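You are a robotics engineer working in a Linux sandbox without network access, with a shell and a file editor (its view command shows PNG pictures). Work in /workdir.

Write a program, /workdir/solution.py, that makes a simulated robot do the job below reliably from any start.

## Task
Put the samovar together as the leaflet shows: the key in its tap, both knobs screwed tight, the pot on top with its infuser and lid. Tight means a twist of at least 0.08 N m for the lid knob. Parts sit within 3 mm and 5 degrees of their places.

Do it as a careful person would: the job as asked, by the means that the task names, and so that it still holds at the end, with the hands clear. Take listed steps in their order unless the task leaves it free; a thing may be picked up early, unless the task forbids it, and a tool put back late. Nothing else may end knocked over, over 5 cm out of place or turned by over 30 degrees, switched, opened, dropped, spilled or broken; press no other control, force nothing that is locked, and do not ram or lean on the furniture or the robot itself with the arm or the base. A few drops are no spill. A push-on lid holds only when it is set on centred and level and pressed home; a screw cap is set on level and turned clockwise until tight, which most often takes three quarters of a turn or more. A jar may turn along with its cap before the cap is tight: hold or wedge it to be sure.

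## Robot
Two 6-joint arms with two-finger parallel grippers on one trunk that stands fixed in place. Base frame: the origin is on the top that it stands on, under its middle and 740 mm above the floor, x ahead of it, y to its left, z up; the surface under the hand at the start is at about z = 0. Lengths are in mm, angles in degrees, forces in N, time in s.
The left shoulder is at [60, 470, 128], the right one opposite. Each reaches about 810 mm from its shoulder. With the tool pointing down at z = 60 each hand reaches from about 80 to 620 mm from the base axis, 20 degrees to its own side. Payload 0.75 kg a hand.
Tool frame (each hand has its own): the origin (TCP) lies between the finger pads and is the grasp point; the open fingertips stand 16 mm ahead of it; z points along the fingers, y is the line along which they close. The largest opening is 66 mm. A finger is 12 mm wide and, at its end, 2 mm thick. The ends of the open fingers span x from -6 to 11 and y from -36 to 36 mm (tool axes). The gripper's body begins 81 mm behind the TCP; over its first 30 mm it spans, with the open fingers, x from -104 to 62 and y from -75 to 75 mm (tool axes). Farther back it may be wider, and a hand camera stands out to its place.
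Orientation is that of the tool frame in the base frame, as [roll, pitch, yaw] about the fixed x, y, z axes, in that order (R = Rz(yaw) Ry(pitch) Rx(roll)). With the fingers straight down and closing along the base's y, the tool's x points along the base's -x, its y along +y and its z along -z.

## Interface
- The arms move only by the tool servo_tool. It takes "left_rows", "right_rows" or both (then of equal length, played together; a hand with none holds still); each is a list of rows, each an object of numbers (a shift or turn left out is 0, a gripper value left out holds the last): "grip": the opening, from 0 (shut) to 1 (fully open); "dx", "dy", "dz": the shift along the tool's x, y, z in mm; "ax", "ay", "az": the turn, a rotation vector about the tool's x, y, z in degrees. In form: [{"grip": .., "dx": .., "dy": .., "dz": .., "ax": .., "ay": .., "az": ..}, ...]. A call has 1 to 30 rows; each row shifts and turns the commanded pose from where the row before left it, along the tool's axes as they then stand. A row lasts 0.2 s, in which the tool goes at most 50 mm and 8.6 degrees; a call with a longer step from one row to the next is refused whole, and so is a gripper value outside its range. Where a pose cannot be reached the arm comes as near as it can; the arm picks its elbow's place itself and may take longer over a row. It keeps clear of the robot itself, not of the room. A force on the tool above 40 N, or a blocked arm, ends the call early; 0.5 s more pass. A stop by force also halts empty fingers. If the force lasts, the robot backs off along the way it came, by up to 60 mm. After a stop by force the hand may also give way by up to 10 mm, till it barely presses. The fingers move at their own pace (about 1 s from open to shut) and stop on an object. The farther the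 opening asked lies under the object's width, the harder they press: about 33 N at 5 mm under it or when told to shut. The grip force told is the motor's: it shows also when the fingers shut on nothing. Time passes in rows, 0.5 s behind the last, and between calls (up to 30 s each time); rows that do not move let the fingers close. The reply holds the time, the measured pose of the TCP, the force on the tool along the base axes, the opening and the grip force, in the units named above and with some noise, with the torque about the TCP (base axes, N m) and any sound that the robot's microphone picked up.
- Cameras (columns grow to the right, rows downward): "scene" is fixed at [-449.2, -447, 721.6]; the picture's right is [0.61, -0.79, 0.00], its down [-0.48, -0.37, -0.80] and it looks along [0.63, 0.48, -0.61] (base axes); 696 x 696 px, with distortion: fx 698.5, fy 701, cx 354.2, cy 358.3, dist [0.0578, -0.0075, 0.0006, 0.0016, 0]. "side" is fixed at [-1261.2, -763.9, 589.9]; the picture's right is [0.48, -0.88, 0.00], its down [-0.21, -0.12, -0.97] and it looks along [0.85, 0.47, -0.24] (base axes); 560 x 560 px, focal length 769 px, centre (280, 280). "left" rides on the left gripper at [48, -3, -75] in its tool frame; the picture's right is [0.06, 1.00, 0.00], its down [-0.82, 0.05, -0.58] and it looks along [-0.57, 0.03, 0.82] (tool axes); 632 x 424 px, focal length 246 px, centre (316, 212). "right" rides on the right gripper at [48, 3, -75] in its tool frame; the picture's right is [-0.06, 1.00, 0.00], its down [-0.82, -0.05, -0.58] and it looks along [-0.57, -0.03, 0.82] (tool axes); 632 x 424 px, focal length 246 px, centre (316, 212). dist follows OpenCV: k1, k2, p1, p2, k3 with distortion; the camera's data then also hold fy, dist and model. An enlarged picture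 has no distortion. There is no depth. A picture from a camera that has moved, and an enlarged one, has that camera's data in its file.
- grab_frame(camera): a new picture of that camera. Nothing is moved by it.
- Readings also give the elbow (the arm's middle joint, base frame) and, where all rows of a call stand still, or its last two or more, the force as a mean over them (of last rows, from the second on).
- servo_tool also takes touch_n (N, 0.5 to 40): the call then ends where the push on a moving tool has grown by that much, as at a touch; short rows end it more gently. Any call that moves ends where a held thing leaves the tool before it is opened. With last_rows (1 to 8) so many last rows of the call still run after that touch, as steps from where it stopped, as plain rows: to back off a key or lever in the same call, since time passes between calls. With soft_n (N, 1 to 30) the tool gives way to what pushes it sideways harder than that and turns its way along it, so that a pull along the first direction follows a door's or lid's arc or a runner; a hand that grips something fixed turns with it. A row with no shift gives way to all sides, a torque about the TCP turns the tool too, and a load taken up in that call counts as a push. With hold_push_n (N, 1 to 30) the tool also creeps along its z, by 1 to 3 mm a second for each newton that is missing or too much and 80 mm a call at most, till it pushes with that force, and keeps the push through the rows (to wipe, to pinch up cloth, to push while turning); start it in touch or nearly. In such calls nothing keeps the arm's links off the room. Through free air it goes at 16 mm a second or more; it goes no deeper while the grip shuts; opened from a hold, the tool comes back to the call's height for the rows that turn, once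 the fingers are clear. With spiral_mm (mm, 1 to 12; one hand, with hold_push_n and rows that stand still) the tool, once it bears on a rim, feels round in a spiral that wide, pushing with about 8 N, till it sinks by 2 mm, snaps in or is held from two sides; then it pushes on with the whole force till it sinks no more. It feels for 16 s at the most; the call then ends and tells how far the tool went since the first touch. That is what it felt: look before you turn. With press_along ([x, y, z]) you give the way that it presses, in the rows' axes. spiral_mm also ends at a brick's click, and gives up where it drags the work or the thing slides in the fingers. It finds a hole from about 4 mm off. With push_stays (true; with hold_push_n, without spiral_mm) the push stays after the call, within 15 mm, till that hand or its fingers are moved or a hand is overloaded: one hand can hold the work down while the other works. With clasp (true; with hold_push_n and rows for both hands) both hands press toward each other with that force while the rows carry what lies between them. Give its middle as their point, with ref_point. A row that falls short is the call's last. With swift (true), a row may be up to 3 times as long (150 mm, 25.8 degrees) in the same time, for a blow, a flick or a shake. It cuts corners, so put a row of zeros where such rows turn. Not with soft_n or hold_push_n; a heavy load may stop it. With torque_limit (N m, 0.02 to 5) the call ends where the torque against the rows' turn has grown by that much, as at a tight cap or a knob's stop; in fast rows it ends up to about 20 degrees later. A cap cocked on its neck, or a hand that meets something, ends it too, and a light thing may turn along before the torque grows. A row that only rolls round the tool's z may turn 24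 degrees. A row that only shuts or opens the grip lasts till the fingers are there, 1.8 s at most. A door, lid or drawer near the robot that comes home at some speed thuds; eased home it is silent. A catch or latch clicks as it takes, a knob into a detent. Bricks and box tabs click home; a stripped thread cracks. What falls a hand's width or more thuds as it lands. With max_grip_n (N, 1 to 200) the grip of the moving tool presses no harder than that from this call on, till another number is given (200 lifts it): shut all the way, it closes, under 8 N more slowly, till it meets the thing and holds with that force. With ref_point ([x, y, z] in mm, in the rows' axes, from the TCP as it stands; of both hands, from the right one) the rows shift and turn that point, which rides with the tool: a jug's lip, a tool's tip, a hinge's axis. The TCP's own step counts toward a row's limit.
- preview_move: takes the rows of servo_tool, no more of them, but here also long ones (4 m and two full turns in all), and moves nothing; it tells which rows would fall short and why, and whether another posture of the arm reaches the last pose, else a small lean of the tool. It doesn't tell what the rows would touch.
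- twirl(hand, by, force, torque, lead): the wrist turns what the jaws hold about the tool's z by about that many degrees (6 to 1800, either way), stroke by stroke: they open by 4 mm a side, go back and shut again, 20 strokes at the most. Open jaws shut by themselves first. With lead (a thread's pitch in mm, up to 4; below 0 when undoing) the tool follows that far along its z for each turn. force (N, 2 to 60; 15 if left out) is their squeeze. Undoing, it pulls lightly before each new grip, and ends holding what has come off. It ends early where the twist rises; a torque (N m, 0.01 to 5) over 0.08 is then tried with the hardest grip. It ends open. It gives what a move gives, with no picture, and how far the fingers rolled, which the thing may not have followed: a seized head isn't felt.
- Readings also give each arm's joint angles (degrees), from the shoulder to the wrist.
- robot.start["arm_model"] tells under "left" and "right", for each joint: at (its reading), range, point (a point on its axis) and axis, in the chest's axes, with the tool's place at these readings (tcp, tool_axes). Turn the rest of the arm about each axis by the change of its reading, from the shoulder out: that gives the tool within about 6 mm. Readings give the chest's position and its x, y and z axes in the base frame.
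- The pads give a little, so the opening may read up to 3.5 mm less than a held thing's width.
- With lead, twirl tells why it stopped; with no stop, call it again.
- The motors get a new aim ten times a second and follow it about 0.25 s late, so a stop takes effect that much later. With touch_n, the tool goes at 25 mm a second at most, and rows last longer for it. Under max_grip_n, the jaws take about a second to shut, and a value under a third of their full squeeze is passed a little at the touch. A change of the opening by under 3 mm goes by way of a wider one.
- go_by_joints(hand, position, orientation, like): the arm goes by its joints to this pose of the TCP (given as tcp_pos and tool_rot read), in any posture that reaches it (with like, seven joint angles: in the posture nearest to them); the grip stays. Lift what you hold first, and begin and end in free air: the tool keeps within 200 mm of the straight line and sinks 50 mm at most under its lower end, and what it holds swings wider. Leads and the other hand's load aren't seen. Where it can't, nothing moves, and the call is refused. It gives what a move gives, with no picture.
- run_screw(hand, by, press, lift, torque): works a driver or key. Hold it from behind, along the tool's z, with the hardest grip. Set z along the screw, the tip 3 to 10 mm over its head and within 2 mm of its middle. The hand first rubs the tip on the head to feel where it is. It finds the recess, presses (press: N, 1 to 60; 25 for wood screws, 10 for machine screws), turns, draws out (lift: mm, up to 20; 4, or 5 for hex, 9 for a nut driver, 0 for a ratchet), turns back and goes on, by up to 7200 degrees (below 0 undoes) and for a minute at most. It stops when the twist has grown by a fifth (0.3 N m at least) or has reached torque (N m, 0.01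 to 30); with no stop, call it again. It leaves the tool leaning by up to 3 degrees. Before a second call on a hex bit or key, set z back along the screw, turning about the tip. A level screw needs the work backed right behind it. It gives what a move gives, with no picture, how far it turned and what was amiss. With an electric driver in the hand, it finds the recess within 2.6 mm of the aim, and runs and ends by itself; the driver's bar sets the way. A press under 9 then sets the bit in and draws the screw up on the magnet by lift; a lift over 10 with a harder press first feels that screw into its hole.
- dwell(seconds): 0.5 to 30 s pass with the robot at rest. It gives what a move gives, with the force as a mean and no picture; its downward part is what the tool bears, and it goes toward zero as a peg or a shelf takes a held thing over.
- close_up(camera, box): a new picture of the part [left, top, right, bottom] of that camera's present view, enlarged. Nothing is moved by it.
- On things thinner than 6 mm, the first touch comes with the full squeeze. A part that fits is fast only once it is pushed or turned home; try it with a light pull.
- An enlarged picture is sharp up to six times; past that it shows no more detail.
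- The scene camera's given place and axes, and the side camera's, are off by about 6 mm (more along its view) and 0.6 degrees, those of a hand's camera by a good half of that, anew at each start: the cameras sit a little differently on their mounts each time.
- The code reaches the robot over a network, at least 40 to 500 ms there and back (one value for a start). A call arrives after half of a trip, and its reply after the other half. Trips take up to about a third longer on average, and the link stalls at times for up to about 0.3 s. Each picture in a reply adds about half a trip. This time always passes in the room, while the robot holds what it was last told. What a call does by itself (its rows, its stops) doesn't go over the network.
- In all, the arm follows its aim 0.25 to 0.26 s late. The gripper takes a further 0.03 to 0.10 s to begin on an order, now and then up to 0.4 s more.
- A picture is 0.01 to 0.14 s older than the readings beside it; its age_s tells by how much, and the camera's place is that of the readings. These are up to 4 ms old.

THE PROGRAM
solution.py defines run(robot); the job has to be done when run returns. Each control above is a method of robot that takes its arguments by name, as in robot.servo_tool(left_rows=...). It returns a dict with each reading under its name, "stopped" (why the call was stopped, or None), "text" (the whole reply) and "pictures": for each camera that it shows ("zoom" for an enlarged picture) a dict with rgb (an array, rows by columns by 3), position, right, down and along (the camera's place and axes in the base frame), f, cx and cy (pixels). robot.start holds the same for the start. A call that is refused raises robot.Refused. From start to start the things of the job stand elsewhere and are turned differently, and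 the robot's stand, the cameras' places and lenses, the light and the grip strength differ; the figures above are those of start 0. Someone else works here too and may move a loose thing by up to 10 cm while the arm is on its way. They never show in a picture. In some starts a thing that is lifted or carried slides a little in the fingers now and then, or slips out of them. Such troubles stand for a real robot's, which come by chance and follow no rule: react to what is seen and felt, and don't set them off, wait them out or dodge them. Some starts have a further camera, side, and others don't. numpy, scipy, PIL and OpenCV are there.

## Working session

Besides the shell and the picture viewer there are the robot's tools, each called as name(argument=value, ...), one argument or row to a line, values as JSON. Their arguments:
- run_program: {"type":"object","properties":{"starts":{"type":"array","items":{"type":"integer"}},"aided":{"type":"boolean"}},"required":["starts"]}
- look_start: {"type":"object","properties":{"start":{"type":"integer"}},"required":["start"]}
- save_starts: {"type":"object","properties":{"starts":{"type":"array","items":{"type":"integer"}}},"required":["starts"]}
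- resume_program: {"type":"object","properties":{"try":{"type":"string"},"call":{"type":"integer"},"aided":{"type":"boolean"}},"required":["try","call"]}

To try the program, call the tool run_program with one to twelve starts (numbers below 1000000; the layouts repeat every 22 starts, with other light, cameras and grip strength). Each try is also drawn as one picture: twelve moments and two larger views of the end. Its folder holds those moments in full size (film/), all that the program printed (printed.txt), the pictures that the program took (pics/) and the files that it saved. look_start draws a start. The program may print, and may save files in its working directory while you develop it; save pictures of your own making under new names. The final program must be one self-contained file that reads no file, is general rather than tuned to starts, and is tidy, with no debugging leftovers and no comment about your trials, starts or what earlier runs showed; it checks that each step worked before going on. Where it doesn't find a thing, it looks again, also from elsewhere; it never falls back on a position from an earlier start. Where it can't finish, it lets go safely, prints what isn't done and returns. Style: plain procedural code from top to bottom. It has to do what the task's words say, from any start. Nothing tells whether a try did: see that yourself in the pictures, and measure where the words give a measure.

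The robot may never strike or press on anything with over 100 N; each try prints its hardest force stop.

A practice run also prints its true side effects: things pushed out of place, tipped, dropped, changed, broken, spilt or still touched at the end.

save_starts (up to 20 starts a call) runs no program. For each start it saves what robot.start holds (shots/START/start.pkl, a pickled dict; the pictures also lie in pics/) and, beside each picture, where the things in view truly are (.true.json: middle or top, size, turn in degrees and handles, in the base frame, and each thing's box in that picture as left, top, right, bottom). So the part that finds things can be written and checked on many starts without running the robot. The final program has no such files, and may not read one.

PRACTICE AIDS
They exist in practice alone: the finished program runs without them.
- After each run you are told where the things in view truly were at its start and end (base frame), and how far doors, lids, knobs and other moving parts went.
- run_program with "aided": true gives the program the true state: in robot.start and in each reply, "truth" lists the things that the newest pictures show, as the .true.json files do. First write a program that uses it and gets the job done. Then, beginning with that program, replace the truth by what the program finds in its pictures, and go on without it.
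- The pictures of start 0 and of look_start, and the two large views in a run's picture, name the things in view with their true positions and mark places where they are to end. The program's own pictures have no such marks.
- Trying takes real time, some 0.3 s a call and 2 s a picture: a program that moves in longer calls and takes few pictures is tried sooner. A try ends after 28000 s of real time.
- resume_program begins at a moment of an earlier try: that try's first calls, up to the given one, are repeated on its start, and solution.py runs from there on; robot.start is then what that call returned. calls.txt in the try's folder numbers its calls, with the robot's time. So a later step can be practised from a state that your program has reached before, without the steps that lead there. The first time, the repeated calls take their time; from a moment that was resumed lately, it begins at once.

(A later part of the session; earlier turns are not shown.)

```bash
cd /workdir && cat p/3_outline.py p/4_belief.py
```

```text
# ---------------------------------------------------------------- outlines in a picture
# An edge point is a row: place (3), direction along the edge (3), outward normal (3), weight.

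def line_points(a, b, normal, step):
    count = int(round(np.linalg.norm(b - a) / step))
    share = (np.arange(count) + 0.5) / max(count, 1)
    return np.c_[a + share[:, None] * (b - a), np.tile(np.r_[unit(b - a), normal, 1], (count, 1))]


def lathe_edges(solid, eye, step):
    profile = solid['profile']
    run = np.diff(profile, axis=0)
    normals = unit(np.c_[run[:, 1], -run[:, 0]])
    away, bearing = np.hypot(*eye[:2]), np.arctan2(eye[1], eye[0])
    rows = []
    for i, (r, z) in enumerate(profile):
        if r < 0.1 or (i == len(run) and np.allclose(profile[0], profile[-1])):
            continue
        count = int(np.clip(2 * np.pi * r / step, 12, 240))
        angle = (np.arange(count) + 0.5) * 2 * np.pi / count
        sides = normals[i - 1], normals[i % len(run)]
        before, after = [n[0] * (away * np.cos(angle) - r) + n[1] * (eye[2] - z) > 0 for n in sides]
        weight = np.where(before != after, 1.0, solid['crease'][i] * (before & after))
        n, c, s, one = unit(sum(sides)), np.cos(angle + bearing), np.sin(angle + bearing), np.ones(count)
        rows.append(np.c_[r * c, r * s, z * one, -s, c, 0 * one, n[0] * c, n[0] * s, n[1] * one, weight][weight > 0])
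    for a, b, n in zip(profile, profile[1:], normals):
        grazing = (a @ n - n[1] * eye[2]) / (n[0] * away + 1e-12)
        if abs(grazing) < 1:
            for angle in (bearing + np.arccos(grazing), bearing - np.arccos(grazing)):
                plane = np.array([(np.cos(angle), np.sin(angle), 0), (0, 0, 1)])
                rows.append(line_points(a @ plane, b @ plane, n @ plane, step))
    return rows


def solid_edges(solid, eye, step):
    if 'profile' in solid:
        return lathe_edges(solid, eye, step)
    if 'lines' in solid:
        return [line_points(a, b, np.zeros(3), step) for a, b in solid['lines']]
    normals = solid['planes'][:, :3]
    front = normals @ eye + solid['planes'][:, 3] > 0
    return [line_points(solid['corners'][a], solid['corners'][b], unit(normals[f] + normals[g]), step)
            for a, b, f, g in solid['ridges'] if front[f] != front[g]]


def hides(solid, points, eye):
    """Which points the solid hides from the eye; both are given in the solid's frame."""
    rays = eye - points
    if 'lines' in solid:
        return np.zeros(len(points), bool)
    if 'planes' in solid:
        slope = rays @ solid['planes'][:, :3].T + 1e-12
        t = -(points @ solid['planes'][:, :3].T + solid['planes'][:, 3]) / slope
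        return np.where(slope < 0, t, 0).max(1, initial=0) < np.where(slope > 0, t, 1).min(1, initial=1)
    corner, run = solid['profile'][:-1], np.diff(solid['profile'], axis=0)
    nr, nz = unit(np.c_[run[:, 1], -run[:, 0]]).T
    level = corner[:, 0] * nr + corner[:, 1] * nz
    u, v = level - nz * points[:, 2:], -nz * rays[:, 2:]
    a = nr ** 2 * (rays[:, :2] ** 2).sum(1)[:, None] - v * v + 1e-12
    b = nr ** 2 * (points[:, :2] * rays[:, :2]).sum(1)[:, None] - u * v
    c = nr ** 2 * (points[:, :2] ** 2).sum(1)[:, None] - u * u
    root = np.sqrt(np.maximum(b * b - a * c, 0))
    hit = np.zeros(len(points), bool)
    for t in ((root - b) / a, (-root - b) / a):
        r = np.hypot(points[:, :1] + t * rays[:, :1], points[:, 1:2] + t * rays[:, 1:2])
        z = points[:, 2:] + t * rays[:, 2:]
        share = ((r - corner[:, 0]) * run[:, 0] + (z - corner[:, 1]) * run[:, 1]) / (run ** 2).sum(1)
        hit |= ((t > 0) & (t < 1) & (share >= 0) & (share <= 1) & (abs(r * nr + z * nz - level) < 0.01)).any(1)
    return hit


def pixel(picture, points):
    return points[..., :2] / np.maximum(points[..., 2:], 1e-3) * picture['f'] + (picture['cx'], picture['cy'])


def in_view(picture, points, screens):
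    """Which points (camera frame) lie in the picture and behind none of the (shape, pose) screens."""
    at = pixel(picture, points)
    seen = (points[:, 2] > 10) & (at > 3).all(1) & (at < np.array(picture['rgb'].shape[1::-1]) - 3).all(1)
    for shape, T in screens:
        for solid in shape:
            back = inv(T @ solid['frame'])
            seen[seen] = ~hides(solid, moved(back, points[seen]), back[:3, 3])
    return seen


def outline(picture, shape, T, screens=(), spacing=5):
    """Visible edge points of a shape at the pose T in the camera frame: places, directions, weights."""
    rows = [np.zeros((0, 10))]
    for solid in shape:
        frame = solid['frame']
        eye = inv(T @ frame)[:3, 3]
        middle = (0, 0, solid['profile'][:, 1].mean() if 'profile' in solid else 0)
        for edge in solid_edges(solid, eye, spacing * np.linalg.norm(eye - middle) / picture['f']):
            rows.append(np.c_[moved(frame, edge[:, :3]), edge[:, 3:6] @ frame[:3, :3].T,
                              edge[:, 6:9] @ frame[:3, :3].T, edge[:, 9] * solid['weight']])
    edges = np.vstack(rows)
    edges = edges[in_view(picture, moved(T, edges[:, :3] + 0.2 * edges[:, 6:9]), [(shape, T), *screens])]
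    return edges[:, :3], edges[:, 3:6], edges[:, 9]


def project_edges(picture, T, points, directions):
    """Pixels and normals of edge points, and how far a twist of the shape shifts them along the normals."""
    seen = moved(T, points)
    at = pixel(picture, seen)
    along = unit(pixel(picture, seen + 0.05 * directions @ T[:3, :3].T) - at)
    normal = np.c_[-along[:, 1], along[:, 0]]
    slope = np.c_[normal, -(normal * seen[:, :2]).sum(1) / seen[:, 2]] * picture['f'] / seen[:, 2:] @ T[:3, :3]
    return at, normal, np.c_[slope, np.radians(np.cross(points, slope))]


def reduced(picture, factor):
    """The picture made smaller, with the logarithm of its colours."""
    rgb = cv2.resize(picture['rgb'], None, fx=1 / factor, fy=1 / factor, interpolation=cv2.INTER_AREA)
    return dict(rgb=rgb, log=np.log(rgb.astype(np.float32) + 25), f=picture['f'] / factor,
                cx=picture['cx'] / factor, cy=picture['cy'] / factor)


def edges_across(picture, at, normal, reach):
    """Offsets and strengths (0 to 1) of the picture's edges on short lines across the outline."""
    steps = np.arange(-reach - 4, reach + 5)[:, None]
    colours = 0
    for aside in range(-2, 3):
        line = (at[:, None] - 0.5 + aside * normal[:, None, ::-1] * (1, -1) + steps * normal[:, None]).astype('f4')
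        colours += cv2.remap(picture['log'], line, None, cv2.INTER_LINEAR, borderMode=cv2.BORDER_REPLICATE) / 5
    slope = np.linalg.norm(gaussian_filter1d(colours, 0.9, axis=1, order=1), axis=2)[:, 4:-4]
    before, here, after = slope[:, :-2], slope[:, 1:-1], slope[:, 2:]
    peak = (here > before) & (here >= after)
    height = peak * np.maximum(here - 0.6 * gaussian_filter1d(slope, 3, axis=1)[:, 1:-1] - 0.002, 0)
    offset = np.arange(1 - reach, reach) + peak * 0.5 * (before - after) / np.minimum(before - 2 * here + after, -1e-9)
    return offset, height / (height + 0.015)


def best_twist(strength, slopes, gain, doubt, blur, prior, so_far):
    """Evolves random twists toward the one that lays the outline on the strongest edges."""
    rng = np.random.default_rng(0)
    twists = rng.multivariate_normal(np.zeros(6), doubt, 1200, check_valid='ignore')
    some = rng.permutation(len(gain))[:400]
    strength, slopes, gain = strength[some], slopes[some], gain[some] * len(gain) / len(some)
    middle = strength.shape[1] // 2
    while blur > 0.7:
        soft = strength.copy()
        for k in range(1, min(int(2.5 * blur) + 1, middle)):
            fade = np.exp(-0.5 * (k / blur) ** 2)
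            soft[:, k:] = np.maximum(soft[:, k:], fade * strength[:, :-k])
            soft[:, :-k] = np.maximum(soft[:, :-k], fade * strength[:, k:])
        soft[:, [0, -1]] = 0
        for _ in range(2):
            column = np.clip(np.rint(twists @ slopes.T).astype(int) + middle, 0, 2 * middle)
            total = twists + so_far
            merit = soft[np.arange(len(some)), column] @ gain - 0.5 * (total @ prior * total).sum(1)
            best = twists[np.argsort(-merit)[:120]]
            a, b, c = best[rng.integers(120, size=(3, 1080))]
            twists = np.r_[best, a + (b - c) * rng.uniform(0.1, 0.6, (1080, 1))]
        blur *= 0.7
    return twists[0]


def fit(picture, shape, T, doubt, screens, search=None):
    """Fits a shape expected at T (camera frame) with the covariance doubt, from coarse to fine.

    Returns the twist from T to the fit, its covariance and the share of the outline found.
    """
    prior = np.linalg.inv(doubt)
    search = doubt if search is None else np.linalg.inv(prior + np.linalg.inv(search))
    twist, sharp_rounds = np.zeros(6), 0
    for _ in range(6):
        now = twisted(T, twist)
        points, directions, weight = outline(picture, shape, now, screens)
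        if len(points) < 15:
            return np.zeros(6), doubt, 0.0
        slopes = project_edges(picture, now, points, directions)[2]
        stray = np.sqrt((slopes @ search * slopes).sum(1).mean())
        factor = int(np.clip(stray / 7, 1, 4))
        small, stray = reduced(picture, factor), stray / factor
        at, normal, slopes = project_edges(small, now, points, directions)
        offset, strength = edges_across(small, at, normal, int(np.clip(3 * stray + 4, 6, 60)))
        gain = weight * min(1, 150 / weight.sum())
        step = np.zeros(6)
        if stray > 1.2:
            step = best_twist(strength, slopes, gain, search, max(stray / 3, 1), prior, twist)
        for blur in (1.5, 1.2, 1, 0.8, 0.8, 0.8, 0.8):
            miss = offset - (slopes @ step)[:, None]
            match = strength * np.exp(-0.5 * (miss / blur) ** 2)
            trust = 4 * gain / (match.sum(1) + 0.1)
            known = (slopes.T * trust * match.sum(1)) @ slopes + prior
            step += np.linalg.solve(known, slopes.T @ (trust * (match * miss).sum(1)) - prior @ (twist + step))
        twist = between(T, twisted(now, step))
        sharp_rounds += factor == 1
        if sharp_rounds > 1 and stray < 3:
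            break
        search = np.linalg.inv(known) + search * min(0.15, (2.5 / stray) ** 2) * (stray > 4)
    return twist, np.linalg.inv(known), weight @ match.max(1) / weight.sum()


# ---------------------------------------------------------------- the arms' geometry

LINKS = (0, 305.9, 300, 0, 199.75, 0)
AXES = np.eye(3)[[2, 1, 1, 2, 1, 2]]
LOWEST = np.array([-165, -86, 14, -150, 14, -168])
HIGHEST = np.array([165, 76, 160, 150, 121, 168])


def arm_frames(arm, joints):
    """The frames of the six joints by the readings; the last is the tool's."""
    frames, T = [], pose(arm['shoulder'])
    for angle, axis, length in zip(joints, AXES, LINKS):
        frames.append(T @ pose(turn=angle * axis))
        T = frames[-1] @ pose((0, 0, length))
    return frames


def arm_slopes(frames):
    """Twist of the tool for one degree of each joint."""
    back = inv(frames[-1])
    return np.array([adjoint(back @ frame)[:, 3:] @ axis for frame, axis in zip(frames, AXES)]).T


def arm_joints(arm, T):
    """Joint angles, with elbow and wrist up, that bring the tool to T or stretch toward it."""
    upper, fore = LINKS[1:3]
    x, y, z = T[:3, 3] - LINKS[4] * T[:3, 2] - arm['shoulder']
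    elbow = np.arccos(min(1, (x * x + y * y + z * z - upper ** 2 - fore ** 2) / (2 * upper * fore)))
    shoulder = np.arctan2(np.hypot(x, y), z) - np.arctan2(fore * np.sin(elbow), upper + fore * np.cos(elbow))
    waist, shoulder, elbow = np.degrees([np.arctan2(y, x), shoulder, elbow])
    R = (rot((0, 0, waist)) @ rot((0, shoulder + elbow, 0))).T @ T[:3, :3]
    wrist = np.arctan2(R[1, 2], R[0, 2]), np.arccos(np.clip(R[2, 2], -1, 1)), np.arctan2(R[2, 1], -R[2, 0])
    return np.r_[waist, shoulder, elbow, np.degrees(wrist)]


def read_tool(reply, hand):
    turn = Rotation.from_euler('xyz', reply[hand + '_tool_rot'], degrees=True).as_rotvec(degrees=True)
    return pose(reply[hand + '_tcp_pos'], turn)


def read_camera(picture):
    axes = Rotation.from_matrix(np.array([picture['right'], picture['down'], picture['along']]).T)
    return pose(picture['position'], axes.as_rotvec(degrees=True))


# ---------------------------------------------------------------- what is known, and how well
# Each thing has a pose in its parent's frame and six entries in one common covariance.
# A hand's six entries are the errors of its joint readings.

THINGS = list(PARTS) + [hand + role for hand in HANDS for role in ('', ' stand', ' camera')]
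SLOT = {name: slice(6 * i, 6 * i + 6) for i, name in enumerate(THINGS)}


def new_cell(robot):
    cell = dict(robot=robot, pose={}, parent={}, doubt=np.zeros((6 * len(THINGS),) * 2), reply=robot.start)
    for hand in HANDS:
        tool = read_tool(robot.start, hand)
        shoulder = np.add(robot.start['arm_model'][hand]['point'][1], robot.start['chest position'])
        arm = cell[hand] = dict(shoulder=shoulder, command=tool, error=np.zeros(6), way=np.zeros(6),
                                gap=robot.start[hand + '_finger_gap'],
                                mount=inv(tool) @ read_camera(robot.start['pictures'][hand]))
        arm['joints'] = arm_joints(arm, tool)
        loosen(cell, hand, spread(1.5, 1.2, 1.5, 2.5, 2.2, 2.2))
        base = adjoint(pose(shoulder))
        set_thing(cell, hand + ' stand', None, pose(), base @ spread(3, 3, 3, 0.7, 0.7, 0.3) @ base.T)
        set_thing(cell, hand + ' camera', hand, arm['mount'], spread(2.6, 2.6, 5, 0.35, 0.35, 0.35))
    return cell


def set_thing(cell, name, parent, T, doubt):
    cell['pose'][name], cell['parent'][name] = T, parent
    cell['doubt'][SLOT[name]] = 0
    cell['doubt'][:, SLOT[name]] = 0
    loosen(cell, name, doubt)


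def loosen(cell, name, doubt):
    cell['doubt'][SLOT[name], SLOT[name]] += doubt


def locate(cell, name):
    """Pose of a thing over the table, and its twist for a change of each entry of the filter."""
    if name is None:
        return pose(), np.zeros((6, len(cell['doubt'])))
    if name in HANDS:
        frames = arm_frames(cell[name], cell[name]['joints'] + cell[name]['error'])
        parent, T, own = name + ' stand', frames[-1], arm_slopes(frames)
    else:
        parent, T, own = cell['parent'][name], cell['pose'][name], np.eye(6)
    above, slopes = locate(cell, parent)
    slopes = adjoint(inv(T)) @ slopes
    slopes[:, SLOT[name]] += own
    return above @ T, slopes


def where(cell, name):
    return locate(cell, name)[0]


def relative(cell, origin, name):
    """Like locate, but in the frame of another thing."""
    (A, a_slopes), (B, b_slopes) = locate(cell, origin), locate(cell, name)
    return inv(A) @ B, b_slopes - adjoint(inv(B) @ A) @ a_slopes


def hand_over(cell, name, parent, doubt):
    """Makes a thing ride with another parent from where it is now."""
    T, slopes = relative(cell, parent, name)
    change = np.eye(len(cell['doubt']))
    change[SLOT[name]] = slopes
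    cell['doubt'] = change @ cell['doubt'] @ change.T
    cell['pose'][name], cell['parent'][name] = T, parent
    loosen(cell, name, doubt)


def learn(cell, slopes, expected, twist, left):
    """Kalman update: a pose with the covariance expected was found off by twist, with the covariance left."""
    gain = cell['doubt'] @ slopes.T @ np.linalg.inv(expected)
    doubt = cell['doubt'] - gain @ (expected - left) @ gain.T
    cell['doubt'] = (doubt + doubt.T) / 2
    change = gain @ twist
    for name in cell['pose']:
        cell['pose'][name] = twisted(cell['pose'][name], change[SLOT[name]])
    for hand in HANDS:
        cell[hand]['error'] += change[SLOT[hand]]


def note_joints(cell, hand, T):
    """Takes in a reading of the tool; play and sag make the errors drift as the joints move."""
    joints = arm_joints(cell[hand], T)
    travel = np.abs(joints - cell[hand]['joints'])
    loosen(cell, hand, np.diag((np.minimum(travel, 1) * 0.0008 + travel * 0.0003) * (1, 1, 1, 2, 2, 5)))
    cell[hand]['joints'] = joints


def parts_known(cell):
    return [name for name in PARTS if name in cell['pose']]


def rides_on(cell, name, carrier):
    while name is not None and name != carrier:
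        name = cell['parent'].get(name)
    return name == carrier
```

```bash
cd /workdir && cat p/5_seeing.py
```

```text
# ---------------------------------------------------------------- seeing

GOOD_FIT = 0.34


def photo(cell, hand, middle=None, radius=0):
    """A picture from a hand camera: the whole view, or a close-up of a ball (camera frame)."""
    if middle is None:
        picture = cell['robot'].grab_frame(camera=hand)['pictures'][hand]
    else:
        whole = cell['robot'].start['pictures'][hand]
        size = np.array(whole['rgb'].shape[1::-1])
        depth = max(middle[2], 30)
        share = radius * whole['f'] * max(np.linalg.norm(middle), 30) / depth ** 2 / (size[1] / 2)
        half = np.clip(share, 1 / 6, 1) * size / 2
        centre = np.clip(pixel(whole, middle), half, size - half)
        box = [int(round(v)) for v in (*(centre - half), *(centre + half))]
        picture = cell['robot'].close_up(camera=hand, box=box)['pictures']['zoom']
    note_joints(cell, hand, read_camera(picture) @ inv(cell[hand]['mount']))
    return picture


def shape_of(cell, name):
    in_holder = name == 'key' and cell['parent'].get(name) is None
    return PARTS[name]['shape'] + [HOLDER] * in_holder


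def screens_for(cell, hand, name):
    """The hands and the other parts, as (shape, pose) in a camera's frame."""
    view = inv(where(cell, hand + ' camera'))
    screens = [(hand_solids(cell[h]['gap']), view @ where(cell, h)) for h in HANDS]
    for other in parts_known(cell):
        if other != name and {other, name} != {'tap', 'body'}:
            screens.append((shape_of(cell, other), view @ where(cell, other)))
    if name == 'tap':
        screens.append((PARTS['body']['shape'][:1], view @ where(cell, 'body')))
    return screens


def sight_doubt(T, middle, across, along, turn):
    """Covariance of a twist of T: across and along the line of sight to a point, and a turn about that point."""
    sight = unit(inv(T)[:3, 3] - middle)
    doubt = np.eye(6) * turn ** 2
    doubt[:3, :3] = across ** 2 * np.eye(3) + along ** 2 * np.outer(sight, sight)
    return adjoint(pose(middle)) @ doubt @ adjoint(pose(middle)).T


def middle_of(name):
    """Middle and radius of a ball round the main outline of a part."""
    radii, heights = PARTS[name]['shape'][0]['profile'].T
    top = max([heights.max()] + [bulk[4] for bulk in PARTS[name]['bulk']])
    wide = max([radii.max()] + [np.hypot(x, y) + r for x, y, r, _, _ in PARTS[name]['bulk']])
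    return np.array([0, 0, (heights.min() + top) / 2]), max(wide, (top - heights.min()) / 2)


def match_part(cell, hand, picture, name, search=None):
    """Fits a part where it is expected. Returns the share found and the arguments for learn."""
    T, slopes = relative(cell, hand + ' camera', name)
    middle = middle_of(name)[0]
    distance, vague = np.linalg.norm(moved(T, middle)), 0.15 / PARTS[name]['size']
    model = sight_doubt(T, middle, 0.15 + 0.001 * distance, distance * (0.002 + vague), 0.15 + np.degrees(vague))
    expected = slopes @ cell['doubt'] @ slopes.T + model
    twist, left, share = fit(picture, shape_of(cell, name), T, expected, screens_for(cell, hand, name), search)
    return share, (slopes, expected, twist, left)


def share_visible(cell, hand, name):
    """How much of a part's outline a hand camera should see."""
    whole = cell['robot'].start['pictures'][hand]
    T = relative(cell, hand + ' camera', name)[0]
    shape = shape_of(cell, name)
    endless = dict(whole, rgb=np.broadcast_to(0, (4000, 4000, 3)), cx=2000, cy=2000)
    seen = outline(whole, shape, T, screens_for(cell, hand, name), 2)[2].sum()
    return seen / max(outline(endless, shape, T, (), 2)[2].sum(), 1)


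def look(cell, hand, name):
    """Measures a part in a close-up: True if seen as expected, False if not there, None if out of sight."""
    if share_visible(cell, hand, name) < 0.25:
        return None
    T, slopes = relative(cell, hand + ' camera', name)
    middle, radius = middle_of(name)
    stray = np.sqrt(np.trace((slopes @ cell['doubt'] @ slopes.T)[:3, :3]))
    picture = photo(cell, hand, moved(T, middle), max(radius + 2 * stray + 5, 55))
    share, finding = match_part(cell, hand, picture, name)
    if share > GOOD_FIT:
        learn(cell, *finding)
    return bool(share > GOOD_FIT)


def look_at_fingers(cell, hand):
    """Measures how the camera sits on the hand."""
    picture = photo(cell, hand, moved(inv(cell[hand]['mount']), (0, 0, -5)), 48)
    T, slopes = relative(cell, hand + ' camera', hand)
    expected = slopes @ cell['doubt'] @ slopes.T + spread(0.15, 0.1, 0.2, 0.2, 0.2, 0.2)
    twist, left, share = fit(picture, finger_edges(cell[hand]['gap']), T, expected, ())
    if share > 0.7:
        learn(cell, slopes, expected, twist, left)
    return share > 0.7


def colour_masks(picture):
    r, g, b = cv2.GaussianBlur(picture['rgb'], (0, 0), 0.8).astype(float).transpose(2, 0, 1) + 1
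    most, least = np.max([r, g, b], 0), np.min([r, g, b], 0)
    green = (g > 1.04 * r) & (g > 1.02 * b)
    return dict(green=green, brass=(b < 0.6 * g) & (g < 1.15 * r), blue=b > 1.1 * r,
                white=(least > 0.6 * most) & (most > 95) & ~green, grey=(least > 0.55 * most) & (g < 1.1 * r),
                dark=(most < 110) & (least > 0.5 * most) & (g < 1.1 * r))


def sample(image, at):
    size = np.array(image.shape[1::-1])
    column, row = np.moveaxis(np.clip(at, 0, size - 1).astype(int), -1, 0)
    return image[row, column]


def ring(radius, height, count=12):
    angle = np.arange(count) * 2 * np.pi / count
    return np.c_[radius * np.cos(angle), radius * np.sin(angle), np.full(count, height)]


def paint_share(picture, masks, view, name, places, screens):
    """For upright parts at these places, the share of their visible paint that has the right colour."""
    shares = []
    for colour, radius, height in PARTS[name]['paint']:
        points = moved(view, places[:, None] + ring(radius, height))
        seen = sample(screens, pixel(picture, points)) & (points[..., 2] > 30)
        shares.append((sample(masks[colour], pixel(picture, points)) & seen).sum(1) / np.maximum(seen.sum(1), 8))
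    return np.min(shares, 0)


def edge_maps(picture):
    """For eight directions, how near each pixel is to an edge across that direction."""
    smooth = cv2.GaussianBlur(reduced(picture, 1)['log'], (0, 0), 1)
    dx, dy = cv2.Sobel(smooth, -1, 1, 0) / 8, cv2.Sobel(smooth, -1, 0, 1) / 8
    slopes = np.array([np.linalg.norm(dx * np.cos(a) + dy * np.sin(a), axis=2) for a in np.arange(8) * np.pi / 8])
    maps = []
    for slope in slopes:
        edge = slope / (slope + 0.04) * (slope > 0.9 * slopes.max(0))
        near = cv2.GaussianBlur(cv2.dilate(edge.astype('f4'), np.ones((3, 3))), (0, 0), 1)
        maps.append(near - 0.7 * cv2.GaussianBlur(near, (0, 0), 6))
    return np.dstack(maps)


def edge_share(picture, maps, shape, T, screens, shifts):
    """How well the outline lies on edges when the shape is shifted by each of the shifts."""
    points, directions, weight = outline(picture, shape, T, screens, 3)
    normal = project_edges(picture, T, points, directions)[1]
    way = np.rint(np.arctan2(normal[:, 1], normal[:, 0]) * 8 / np.pi).astype(int) % 8
    near = sample(maps, pixel(picture, moved(T, shifts[:, None] + points)))
    return near[:, np.arange(len(way)), way] @ weight / (weight.sum() + 10)


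def likely_places(cell, hand, picture, name, floor):
    """Places on the table where a whole picture may show the part, the likeliest first."""
    view, screens = inv(where(cell, hand + ' camera')), screens_for(cell, hand, name)
    rows, columns = np.indices(picture['rgb'].shape[:2])
    rays = np.c_[columns.ravel() - picture['cx'], rows.ravel() - picture['cy'], np.full(rows.size, picture['f'])]
    free = in_view(picture, rays * 150 / picture['f'], screens[HANDS.index(hand):][:1]).reshape(rows.shape)
    masks, maps = colour_masks(picture), edge_maps(picture)
    core = [solid for solid in shape_of(cell, name) if 'profile' in solid and not solid['frame'][:3, 3].any()]
    shifts = np.array([(x, y, 0) for x in np.arange(-19, 20, 2) for y in np.arange(-19, 20, 2)], float)
    found = []
    for x in range(-60, 441, 40):
        for y in range(-480, 481, 40):
            places = shifts + (x, y, floor)
            share = paint_share(picture, masks, view, name, places, free)
            for other in parts_known(cell):
                if other != name and cell['parent'][other] is None:
                    apart = np.linalg.norm(places[:, :2] - where(cell, other)[:2, 3], axis=1)
                    share[apart < 0.8 * (PARTS[name]['size'] + PARTS[other]['size'])] = 0
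            good = share > 0.55
            if good.any():
                T = view @ pose((x, y, floor))
                merit = edge_share(picture, maps, core, T, screens, shifts[good]) * share[good]
                found.append((merit.max(), places[good][merit.argmax()]))
    best = []
    for merit, place in sorted(found, key=lambda item: -item[0]):
        if merit > 0.04 and all(np.linalg.norm(place - other) > 15 for other in best):
            best.append(place)
    return best[:3]


def likely_headings(cell, hand, picture, name, search):
    """Poses of a part, its round core fitted first, at which the rest of it lies best on edges."""
    T, screens = relative(cell, hand + ' camera', name)[0], screens_for(cell, hand, name)
    shape = shape_of(cell, name)
    rest = [solid for solid in shape if 'profile' not in solid or solid['frame'][:3, 3].any()]
    core = [solid for solid in shape if all(solid is not other for other in rest)]
    if name != 'key':
        T = twisted(T, fit(picture, core, T, search, screens)[0])
    small = reduced(picture, 2)
    maps, turns = edge_maps(small), np.arange(0, PARTS[name]['symmetry'], 4)
    merit = np.array([edge_share(small, maps, rest, twisted(T, (0, 0, 0, 0, 0, turn)), screens + [(core, T)],
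                                 np.zeros((1, 3)))[0] for turn in turns])
    merit[(merit < np.roll(merit, 1)) | (merit < np.roll(merit, -1))] = -1
    return turns[np.argsort(-merit)[:3]]


def confirm(cell, hand, name, place):
    """Takes a close-up of a likely place, and keeps the part there if it fits well."""
    middle, radius = middle_of(name)
    vague = spread(40, 40, 0.3 if name in ('body', 'key') else 3, 0.05, 0.05, 8 if PARTS[name]['symmetry'] else 0.01)
    set_thing(cell, name, None, pose(place), vague)
    T = relative(cell, hand + ' camera', name)[0]
    picture = photo(cell, hand, moved(T, middle), max(radius + 15, 55))
    search = sight_doubt(T, middle, 2.5, 0.04 * np.linalg.norm(moved(T, middle)), 3) + spread(0, 0, 0, 0, 0, 4)
    trials = []
    for turn in likely_headings(cell, hand, picture, name, search) if PARTS[name]['symmetry'] else [0]:
        cell['pose'][name] = pose(place, (0, 0, turn))
        T = relative(cell, hand + ' camera', name)[0]
        search = sight_doubt(T, middle, 2.5, 0.04 * np.linalg.norm(moved(T, middle)), 3) + spread(0, 0, 0, 0, 0, 4)
        share, finding = match_part(cell, hand, picture, name, search)
        length = outline(picture, shape_of(cell, name), T, screens_for(cell, hand, name))[2].sum()
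        trials.append(((share - 0.3) * length, share, finding, cell['pose'][name]))
    _, share, finding, cell['pose'][name] = max(trials, key=lambda trial: trial[0])
    if share < GOOD_FIT + 0.04 or share_visible(cell, hand, name) < 0.6:
        forget(cell, name)
        return False
    learn(cell, *finding)
    if name not in ('body', 'key'):
        rest_on_floor(cell, hand, picture, name)
    return True


def rest_on_floor(cell, hand, picture, name):
    """Tells by the colour round a part whether it stands on a tray or on the table."""
    T = relative(cell, hand + ' camera', name)[0]
    points = moved(T, ring(PARTS[name]['size'] + 5, 0, 36))
    points = points[in_view(picture, points, screens_for(cell, hand, None))]
    green = sample(colour_masks(picture)['green'], pixel(picture, points)).sum() / max(len(points), 1)
    T, slopes = locate(cell, name)
    expected = slopes[2:3] @ cell['doubt'] @ slopes[2:3].T + 0.3 ** 2
    learn(cell, slopes[2:3], expected, np.array([TRAY_FLOOR * (green > 0.3) - T[2, 3]]), np.zeros((1, 1)))


def forget(cell, name):
    del cell['pose'][name], cell['parent'][name]


def spot(cell, hand, names):
    """Searches the present view for those of the parts that are not known."""
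    picture = photo(cell, hand)
    for name in names:
        if name not in cell['pose']:
            floor = dict(body=0, key=HOLDER_FLOOR).get(name, TRAY_FLOOR)
            for place in likely_places(cell, hand, picture, name, floor):
                if confirm(cell, hand, name, place):
                    break
```

```bash
cd /workdir && cat p/6_moving.py
```

```text
# ---------------------------------------------------------------- keeping clear

FULL_GAP = 66.3
# Upright cylinders round the trunk, and the fence that keeps the hands off the standing leaflet.
TRUNK = [(0, 0, 55, 0, 60), (0, 0, 42, 60, 120), (-25, 0, 40, 120, 250), (-75, 0, 55, 250, 800)]
FENCE_X, FENCE_SLOPE, FENCE_TOP = 365, 0.35, 280


def finger_points(gap):
    sections = [(z, -1.4 - 0.36 * (16 - z), 8.2 + 0.2 * (16 - z), 0.1 * (16 - z), 2.4 + 0.43 * (16 - z))
                for z in (16, 8, 0, -10, -22, -35, -50, -65)]
    return np.array([(x, side * (gap / 2 + y), z) for z, x0, x1, y0, y1 in sections
                     for x in (x0, (x0 + x1) / 2, x1) for y in (y0, y1) for side in (1, -1)])


HAND_POINTS = np.array([(x, y, z) for x in (-45, -10, 30, 62) for y in (-75, -38, 0, 38, 75) for z in (-81, -125)]
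                       + [(x, y, z) for x in (-104, -75) for y in (-35, 0, 35) for z in (-81, -125)]
                       + [(x, y, -66) for x in (40, 60) for y in (-12, 12)], float)


def link_points(frames):
    """Middles of balls, 40 mm in radius, that cover the upper arm, the forearm and the wrist."""
    shoulder, elbow, wrist, tool = [frames[i][:3, 3] for i in (1, 2, 4, 5)]
    return np.r_[np.linspace(shoulder, elbow, 7), np.linspace(elbow, wrist, 7)[1:], [0.7 * wrist + 0.3 * tool]]


def bulk_at(name, T):
    return [(*moved(T, (x, y, foot))[:2], r, T[2, 3] + foot, T[2, 3] + top)
            for x, y, r, foot, top in PARTS[name]['bulk']]


def obstacles(cell, hand, but=()):
    """Upright cylinders round all that a hand has to avoid."""
    found = TRUNK + [(*cell[h]['shoulder'][:2], 75, 0, 110) for h in HANDS]
    for name in parts_known(cell):
        if name not in but and not rides_on(cell, name, hand):
            found += bulk_at(name, where(cell, name))
    if 'body' not in cell['pose']:
        found.append((250, 0, 150, 0, 190))
    other = cell[OTHER[hand]]
    frames = arm_frames(other, other['joints'])
    found += [(x, y, 50, z - 50, z + 50) for x, y, z in link_points(frames)[3:]]
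    points = moved(frames[-1], np.r_[HAND_POINTS[::3], finger_points(other['gap'])[::12]])
    return np.array(found + [(x, y, 28, z - 28, z + 28) for x, y, z in points])


def room_round(points, cylinders):
    """Least distance from the points to the cylinders, the table and the fence."""
    x, y, z = points.T[:, :, None]
    aside = np.hypot(x - cylinders[:, 0], y - cylinders[:, 1]) - cylinders[:, 2]
    above = np.maximum(cylinders[:, 3] - z, z - cylinders[:, 4])
    apart = np.hypot(np.maximum(aside, 0), np.maximum(above, 0)) + np.minimum(np.maximum(aside, above), 0)
    fence = np.max([FENCE_X + FENCE_SLOPE * z - x, z - FENCE_TOP, -y], 0)
    return min(apart.min(initial=1e3), z.min() - TRAY_FLOOR, fence.min())


def held_points(cell, hand):
    """Points round what the hand holds, in the tool's frame."""
    rings = [moved(cell['pose'][name], ring(r, z, 16) + (x, y, 0))
             for name in parts_known(cell) if cell['parent'][name] == hand
             for x, y, r, foot, top in PARTS[name]['bulk'] for z in (foot, top)]
    return np.vstack([np.zeros((0, 3)), *rings])


def joints_for(cell, hand, T):
    """The joint readings at which the tool truly is at T."""
    return arm_joints(cell[hand], inv(cell['pose'][hand + ' stand']) @ T) - cell[hand]['error']


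def ease(cell, hand, joints):
    """How far, in degrees, a posture is from the joints' limits and from where the waist must swing."""
    reach = LINKS[1] * np.sin(np.radians(joints[1])) + LINKS[2] * np.sin(np.radians(joints[1] + joints[2]))
    return min((joints - LOWEST).min(), (HIGHEST - joints).min(), (reach - 65) / 3)


def room(cell, hand, joints, points, cylinders):
    """Clearance of the arm, the hand and further points that ride with the tool."""
    frames = [cell['pose'][hand + ' stand'] @ frame for frame in arm_frames(cell[hand], joints + cell[hand]['error'])]
    links, body = link_points(frames), moved(frames[-1], np.r_[HAND_POINTS, points])
    own = np.linalg.norm(body[:, None] - links[:5], axis=2).min() - 50
    return min(room_round(body, cylinders), room_round(links[5:], cylinders) - 40, own)


# ---------------------------------------------------------------- moving

SLACK = np.array([0.15, 1.0, 0.4, 0.15, 0.2, 0.15])  # what a joint's command loses where it turns back


def note_reply(cell, reply):
    cell['reply'] = reply
    for hand in HANDS:
        note_joints(cell, hand, read_tool(reply, hand))
        cell[hand]['gap'] = reply[hand + '_finger_gap']


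def drive(cell, hand, postures, **options):
    """Commands the arm through these joint readings, one a row."""
    arm = cell[hand]
    for first in range(0, len(postures), 30):
        rows = []
        for joints in postures[first:first + 30]:
            T = arm_frames(arm, joints)[-1]
            rows.append(dict(zip(('dx', 'dy', 'dz', 'ax', 'ay', 'az'), between(arm['command'], T).tolist())))
            step = joints - arm_joints(arm, arm['command'])
            arm['way'] = np.where(abs(step) > 0.02, np.sign(step), arm['way'])
            arm['command'] = T
        reply = cell['robot'].servo_tool(**{hand + '_rows': rows}, **options)
        note_reply(cell, reply)
        if reply['stopped'] or 'out of reach' in reply['text']:
            arm['command'] = read_tool(reply, hand)
            raise RuntimeError(reply['stopped'] or 'a pose was out of reach')


def set_gap(cell, hand, gap):
    rows = [dict(grip=float(np.clip(gap / FULL_GAP, 0, 1))), {}]
    note_reply(cell, cell['robot'].servo_tool(**{hand + '_rows': rows}))


def paced(arm, corners, speed):
    """Postures, one a row, along straight stretches in joint space, easing in and out."""
    fine = np.vstack([np.linspace(a, b, 30) for a, b in zip(corners, corners[1:])])
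    tools = [arm_frames(arm, joints)[-1] for joints in fine]
    steps = np.array([between(A, B) for A, B in zip(tools, tools[1:])])
    cost = np.max([np.linalg.norm(steps[:, :3], axis=1) / speed, np.linalg.norm(steps[:, 3:], axis=1) / 7,
                   abs(np.diff(fine, axis=0)).max(1) / 9], 0)
    done = np.r_[0, np.cumsum(cost + 1e-9)]
    count = int(done[-1]) + 4
    pace = np.minimum(np.minimum(np.arange(count) + 1, count - np.arange(count)), 3)
    marks = np.cumsum(pace) / pace.sum() * done[-1]
    return list(np.array([np.interp(marks, done, column) for column in fine.T]).T)


def travel(cell, hand, goal):
    """Goes to a tool pose through free air, by a detour if the direct way is not clear."""
    arm, cylinders = cell[hand], obstacles(cell, hand)
    load = held_points(cell, hand)
    points = np.r_[finger_points(arm['gap']), load]
    start, end = arm['joints'], joints_for(cell, hand, goal)
    ends = [room(cell, hand, joints, points, cylinders) for joints in (start, end)]

    def clear(a, b):
        for joints in np.linspace(a, b, int(abs(b - a).max() / 2.5) + 2)[1:]:
            wanted = min([22] + [e - 2 + abs(joints - q).max() for e, q in zip(ends, (start, end))])
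            if room(cell, hand, joints, points, cylinders) < wanted:
                return False
        return True

    rng = np.random.default_rng(0)
    raised = [[joints_for(cell, hand, pose((0, 0, up)) @ T) for up in (40, 80, 130, 200)]
              for T in (where(cell, hand), goal)]
    routes = [[]] + [[q] for q in raised[0] + raised[1]] + [[a, b] for a in raised[0] for b in raised[1]]
    routes += [[start + (end - start) * rng.uniform() + rng.normal(0, 1, 6) * (20, 25, 25, 15, 25, 15)]
               for _ in range(300)]
    routes = [[start, *route, end] for route in routes if all(ease(cell, hand, q) > -3 for q in route)]
    for route in sorted(routes, key=lambda r: np.linalg.norm(np.diff(r, axis=0) * (2, 2, 2, 1, 1, 0.5), axis=1).sum()):
        if all(clear(a, b) for a, b in zip(route, route[1:])):
            route[0] = arm_joints(arm, arm['command'])
            drive(cell, hand, paced(arm, route, 25 if len(load) else 40) + [end] * 3)
            return
    raise RuntimeError('no clear way')


def glide(cell, hand, goal, speed=8):
    """Goes to a tool pose in a straight line, keeping the lead that the command has over the joints."""
    arm, T = cell[hand], where(cell, hand)
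    twist = between(T, goal)
    count = int(max(np.linalg.norm(twist[:3]) / speed, np.linalg.norm(twist[3:]) / 3)) + 1
    path = [joints_for(cell, hand, twisted(T, twist * (k + 1) / count)) for k in range(count)]
    if ease(cell, hand, path[-1]) < -6:
        raise RuntimeError('a pose was out of reach')
    going = np.sign(path[-1] - arm['joints'])
    lead = arm_joints(arm, arm['command']) - arm['joints'] + SLACK * going * (going != arm['way'])
    drive(cell, hand, [joints + lead for joints in path + path[-1:] * 2])


def steer(cell, hand, miss, point):
    """One small step that moves a frame riding with the tool by a twist, sparing joints that would turn back."""
    arm = cell[hand]
    weight = np.array([1, 1, 1, 1.5, 1.5, 1.2])
    slopes = weight[:, None] * (adjoint(inv(point)) @ arm_slopes(arm_frames(arm, arm['joints'] + arm['error'])))
    damping = np.full(6, 0.3)
    for _ in range(2):
        step = np.linalg.solve(slopes.T @ slopes + np.diag(damping), slopes.T @ (weight * miss))
        damping = 0.3 + 12 * SLACK ** 2 * (step * arm['way'] < 0)
    step *= abs(step) > 0.025
    step += SLACK * np.sign(step) * (step * arm['way'] < 0) * np.minimum(abs(step) / 0.2, 1)
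    drive(cell, hand, [arm_joints(arm, arm['command']) + np.clip(step, -2.5, 2.5)] * 3)


def settle(cell, hand, goal, point, within=0.6, along=1.5):
    """Steers till a frame riding with the tool is at the goal; along its z it may be farther off."""
    for _ in range(10):
        miss = between(where(cell, hand) @ point, goal)
        if np.hypot(*miss[:2]) < within and abs(miss[2]) < along and np.linalg.norm(miss[3:]) < 1.2:
            return
        miss[2] -= np.clip(miss[2], -along / 2, along / 2)
        steer(cell, hand, 0.75 * miss, point)


def vantage(cell, hand, target, distance, sights, bearing=0, keep_off=()):
    """A free tool pose whose camera sees a point past the fingers, as near to the wishes as can be.

    sights are angles from straight down, the best first; bearing turns the view away from the arm's own line.
    """
    arm, cylinders = cell[hand], np.array([*obstacles(cell, hand), *keep_off])
    points = np.r_[finger_points(FULL_GAP), held_points(cell, hand)]
    outward = np.degrees(np.arctan2(*(np.asarray(target) - arm['shoulder'])[1::-1]))
    spot_in_tool = arm['mount'][:3, 3] + distance * rot((0, -15, 0))[:, 2]
    best, best_merit = None, -np.inf
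    for rank, sight in enumerate(sights):
        for aside in range(-90, 91, 15):
            T = pointing(target, outward + bearing + aside, sight - 15) @ pose(-spot_in_tool)
            joints = joints_for(cell, hand, T)
            margin = min(ease(cell, hand, joints) - 2, room(cell, hand, joints, points, cylinders) - 25)
            merit = min(margin, 10) - 4 * rank - abs(aside) / 6
            if margin > 0 and merit > best_merit:
                best, best_merit = T, merit
    return best


def park(cell, hand):
    travel(cell, hand, pointing((210, 300 * SIDE[hand], 260), -48 * SIDE[hand], 0))
```

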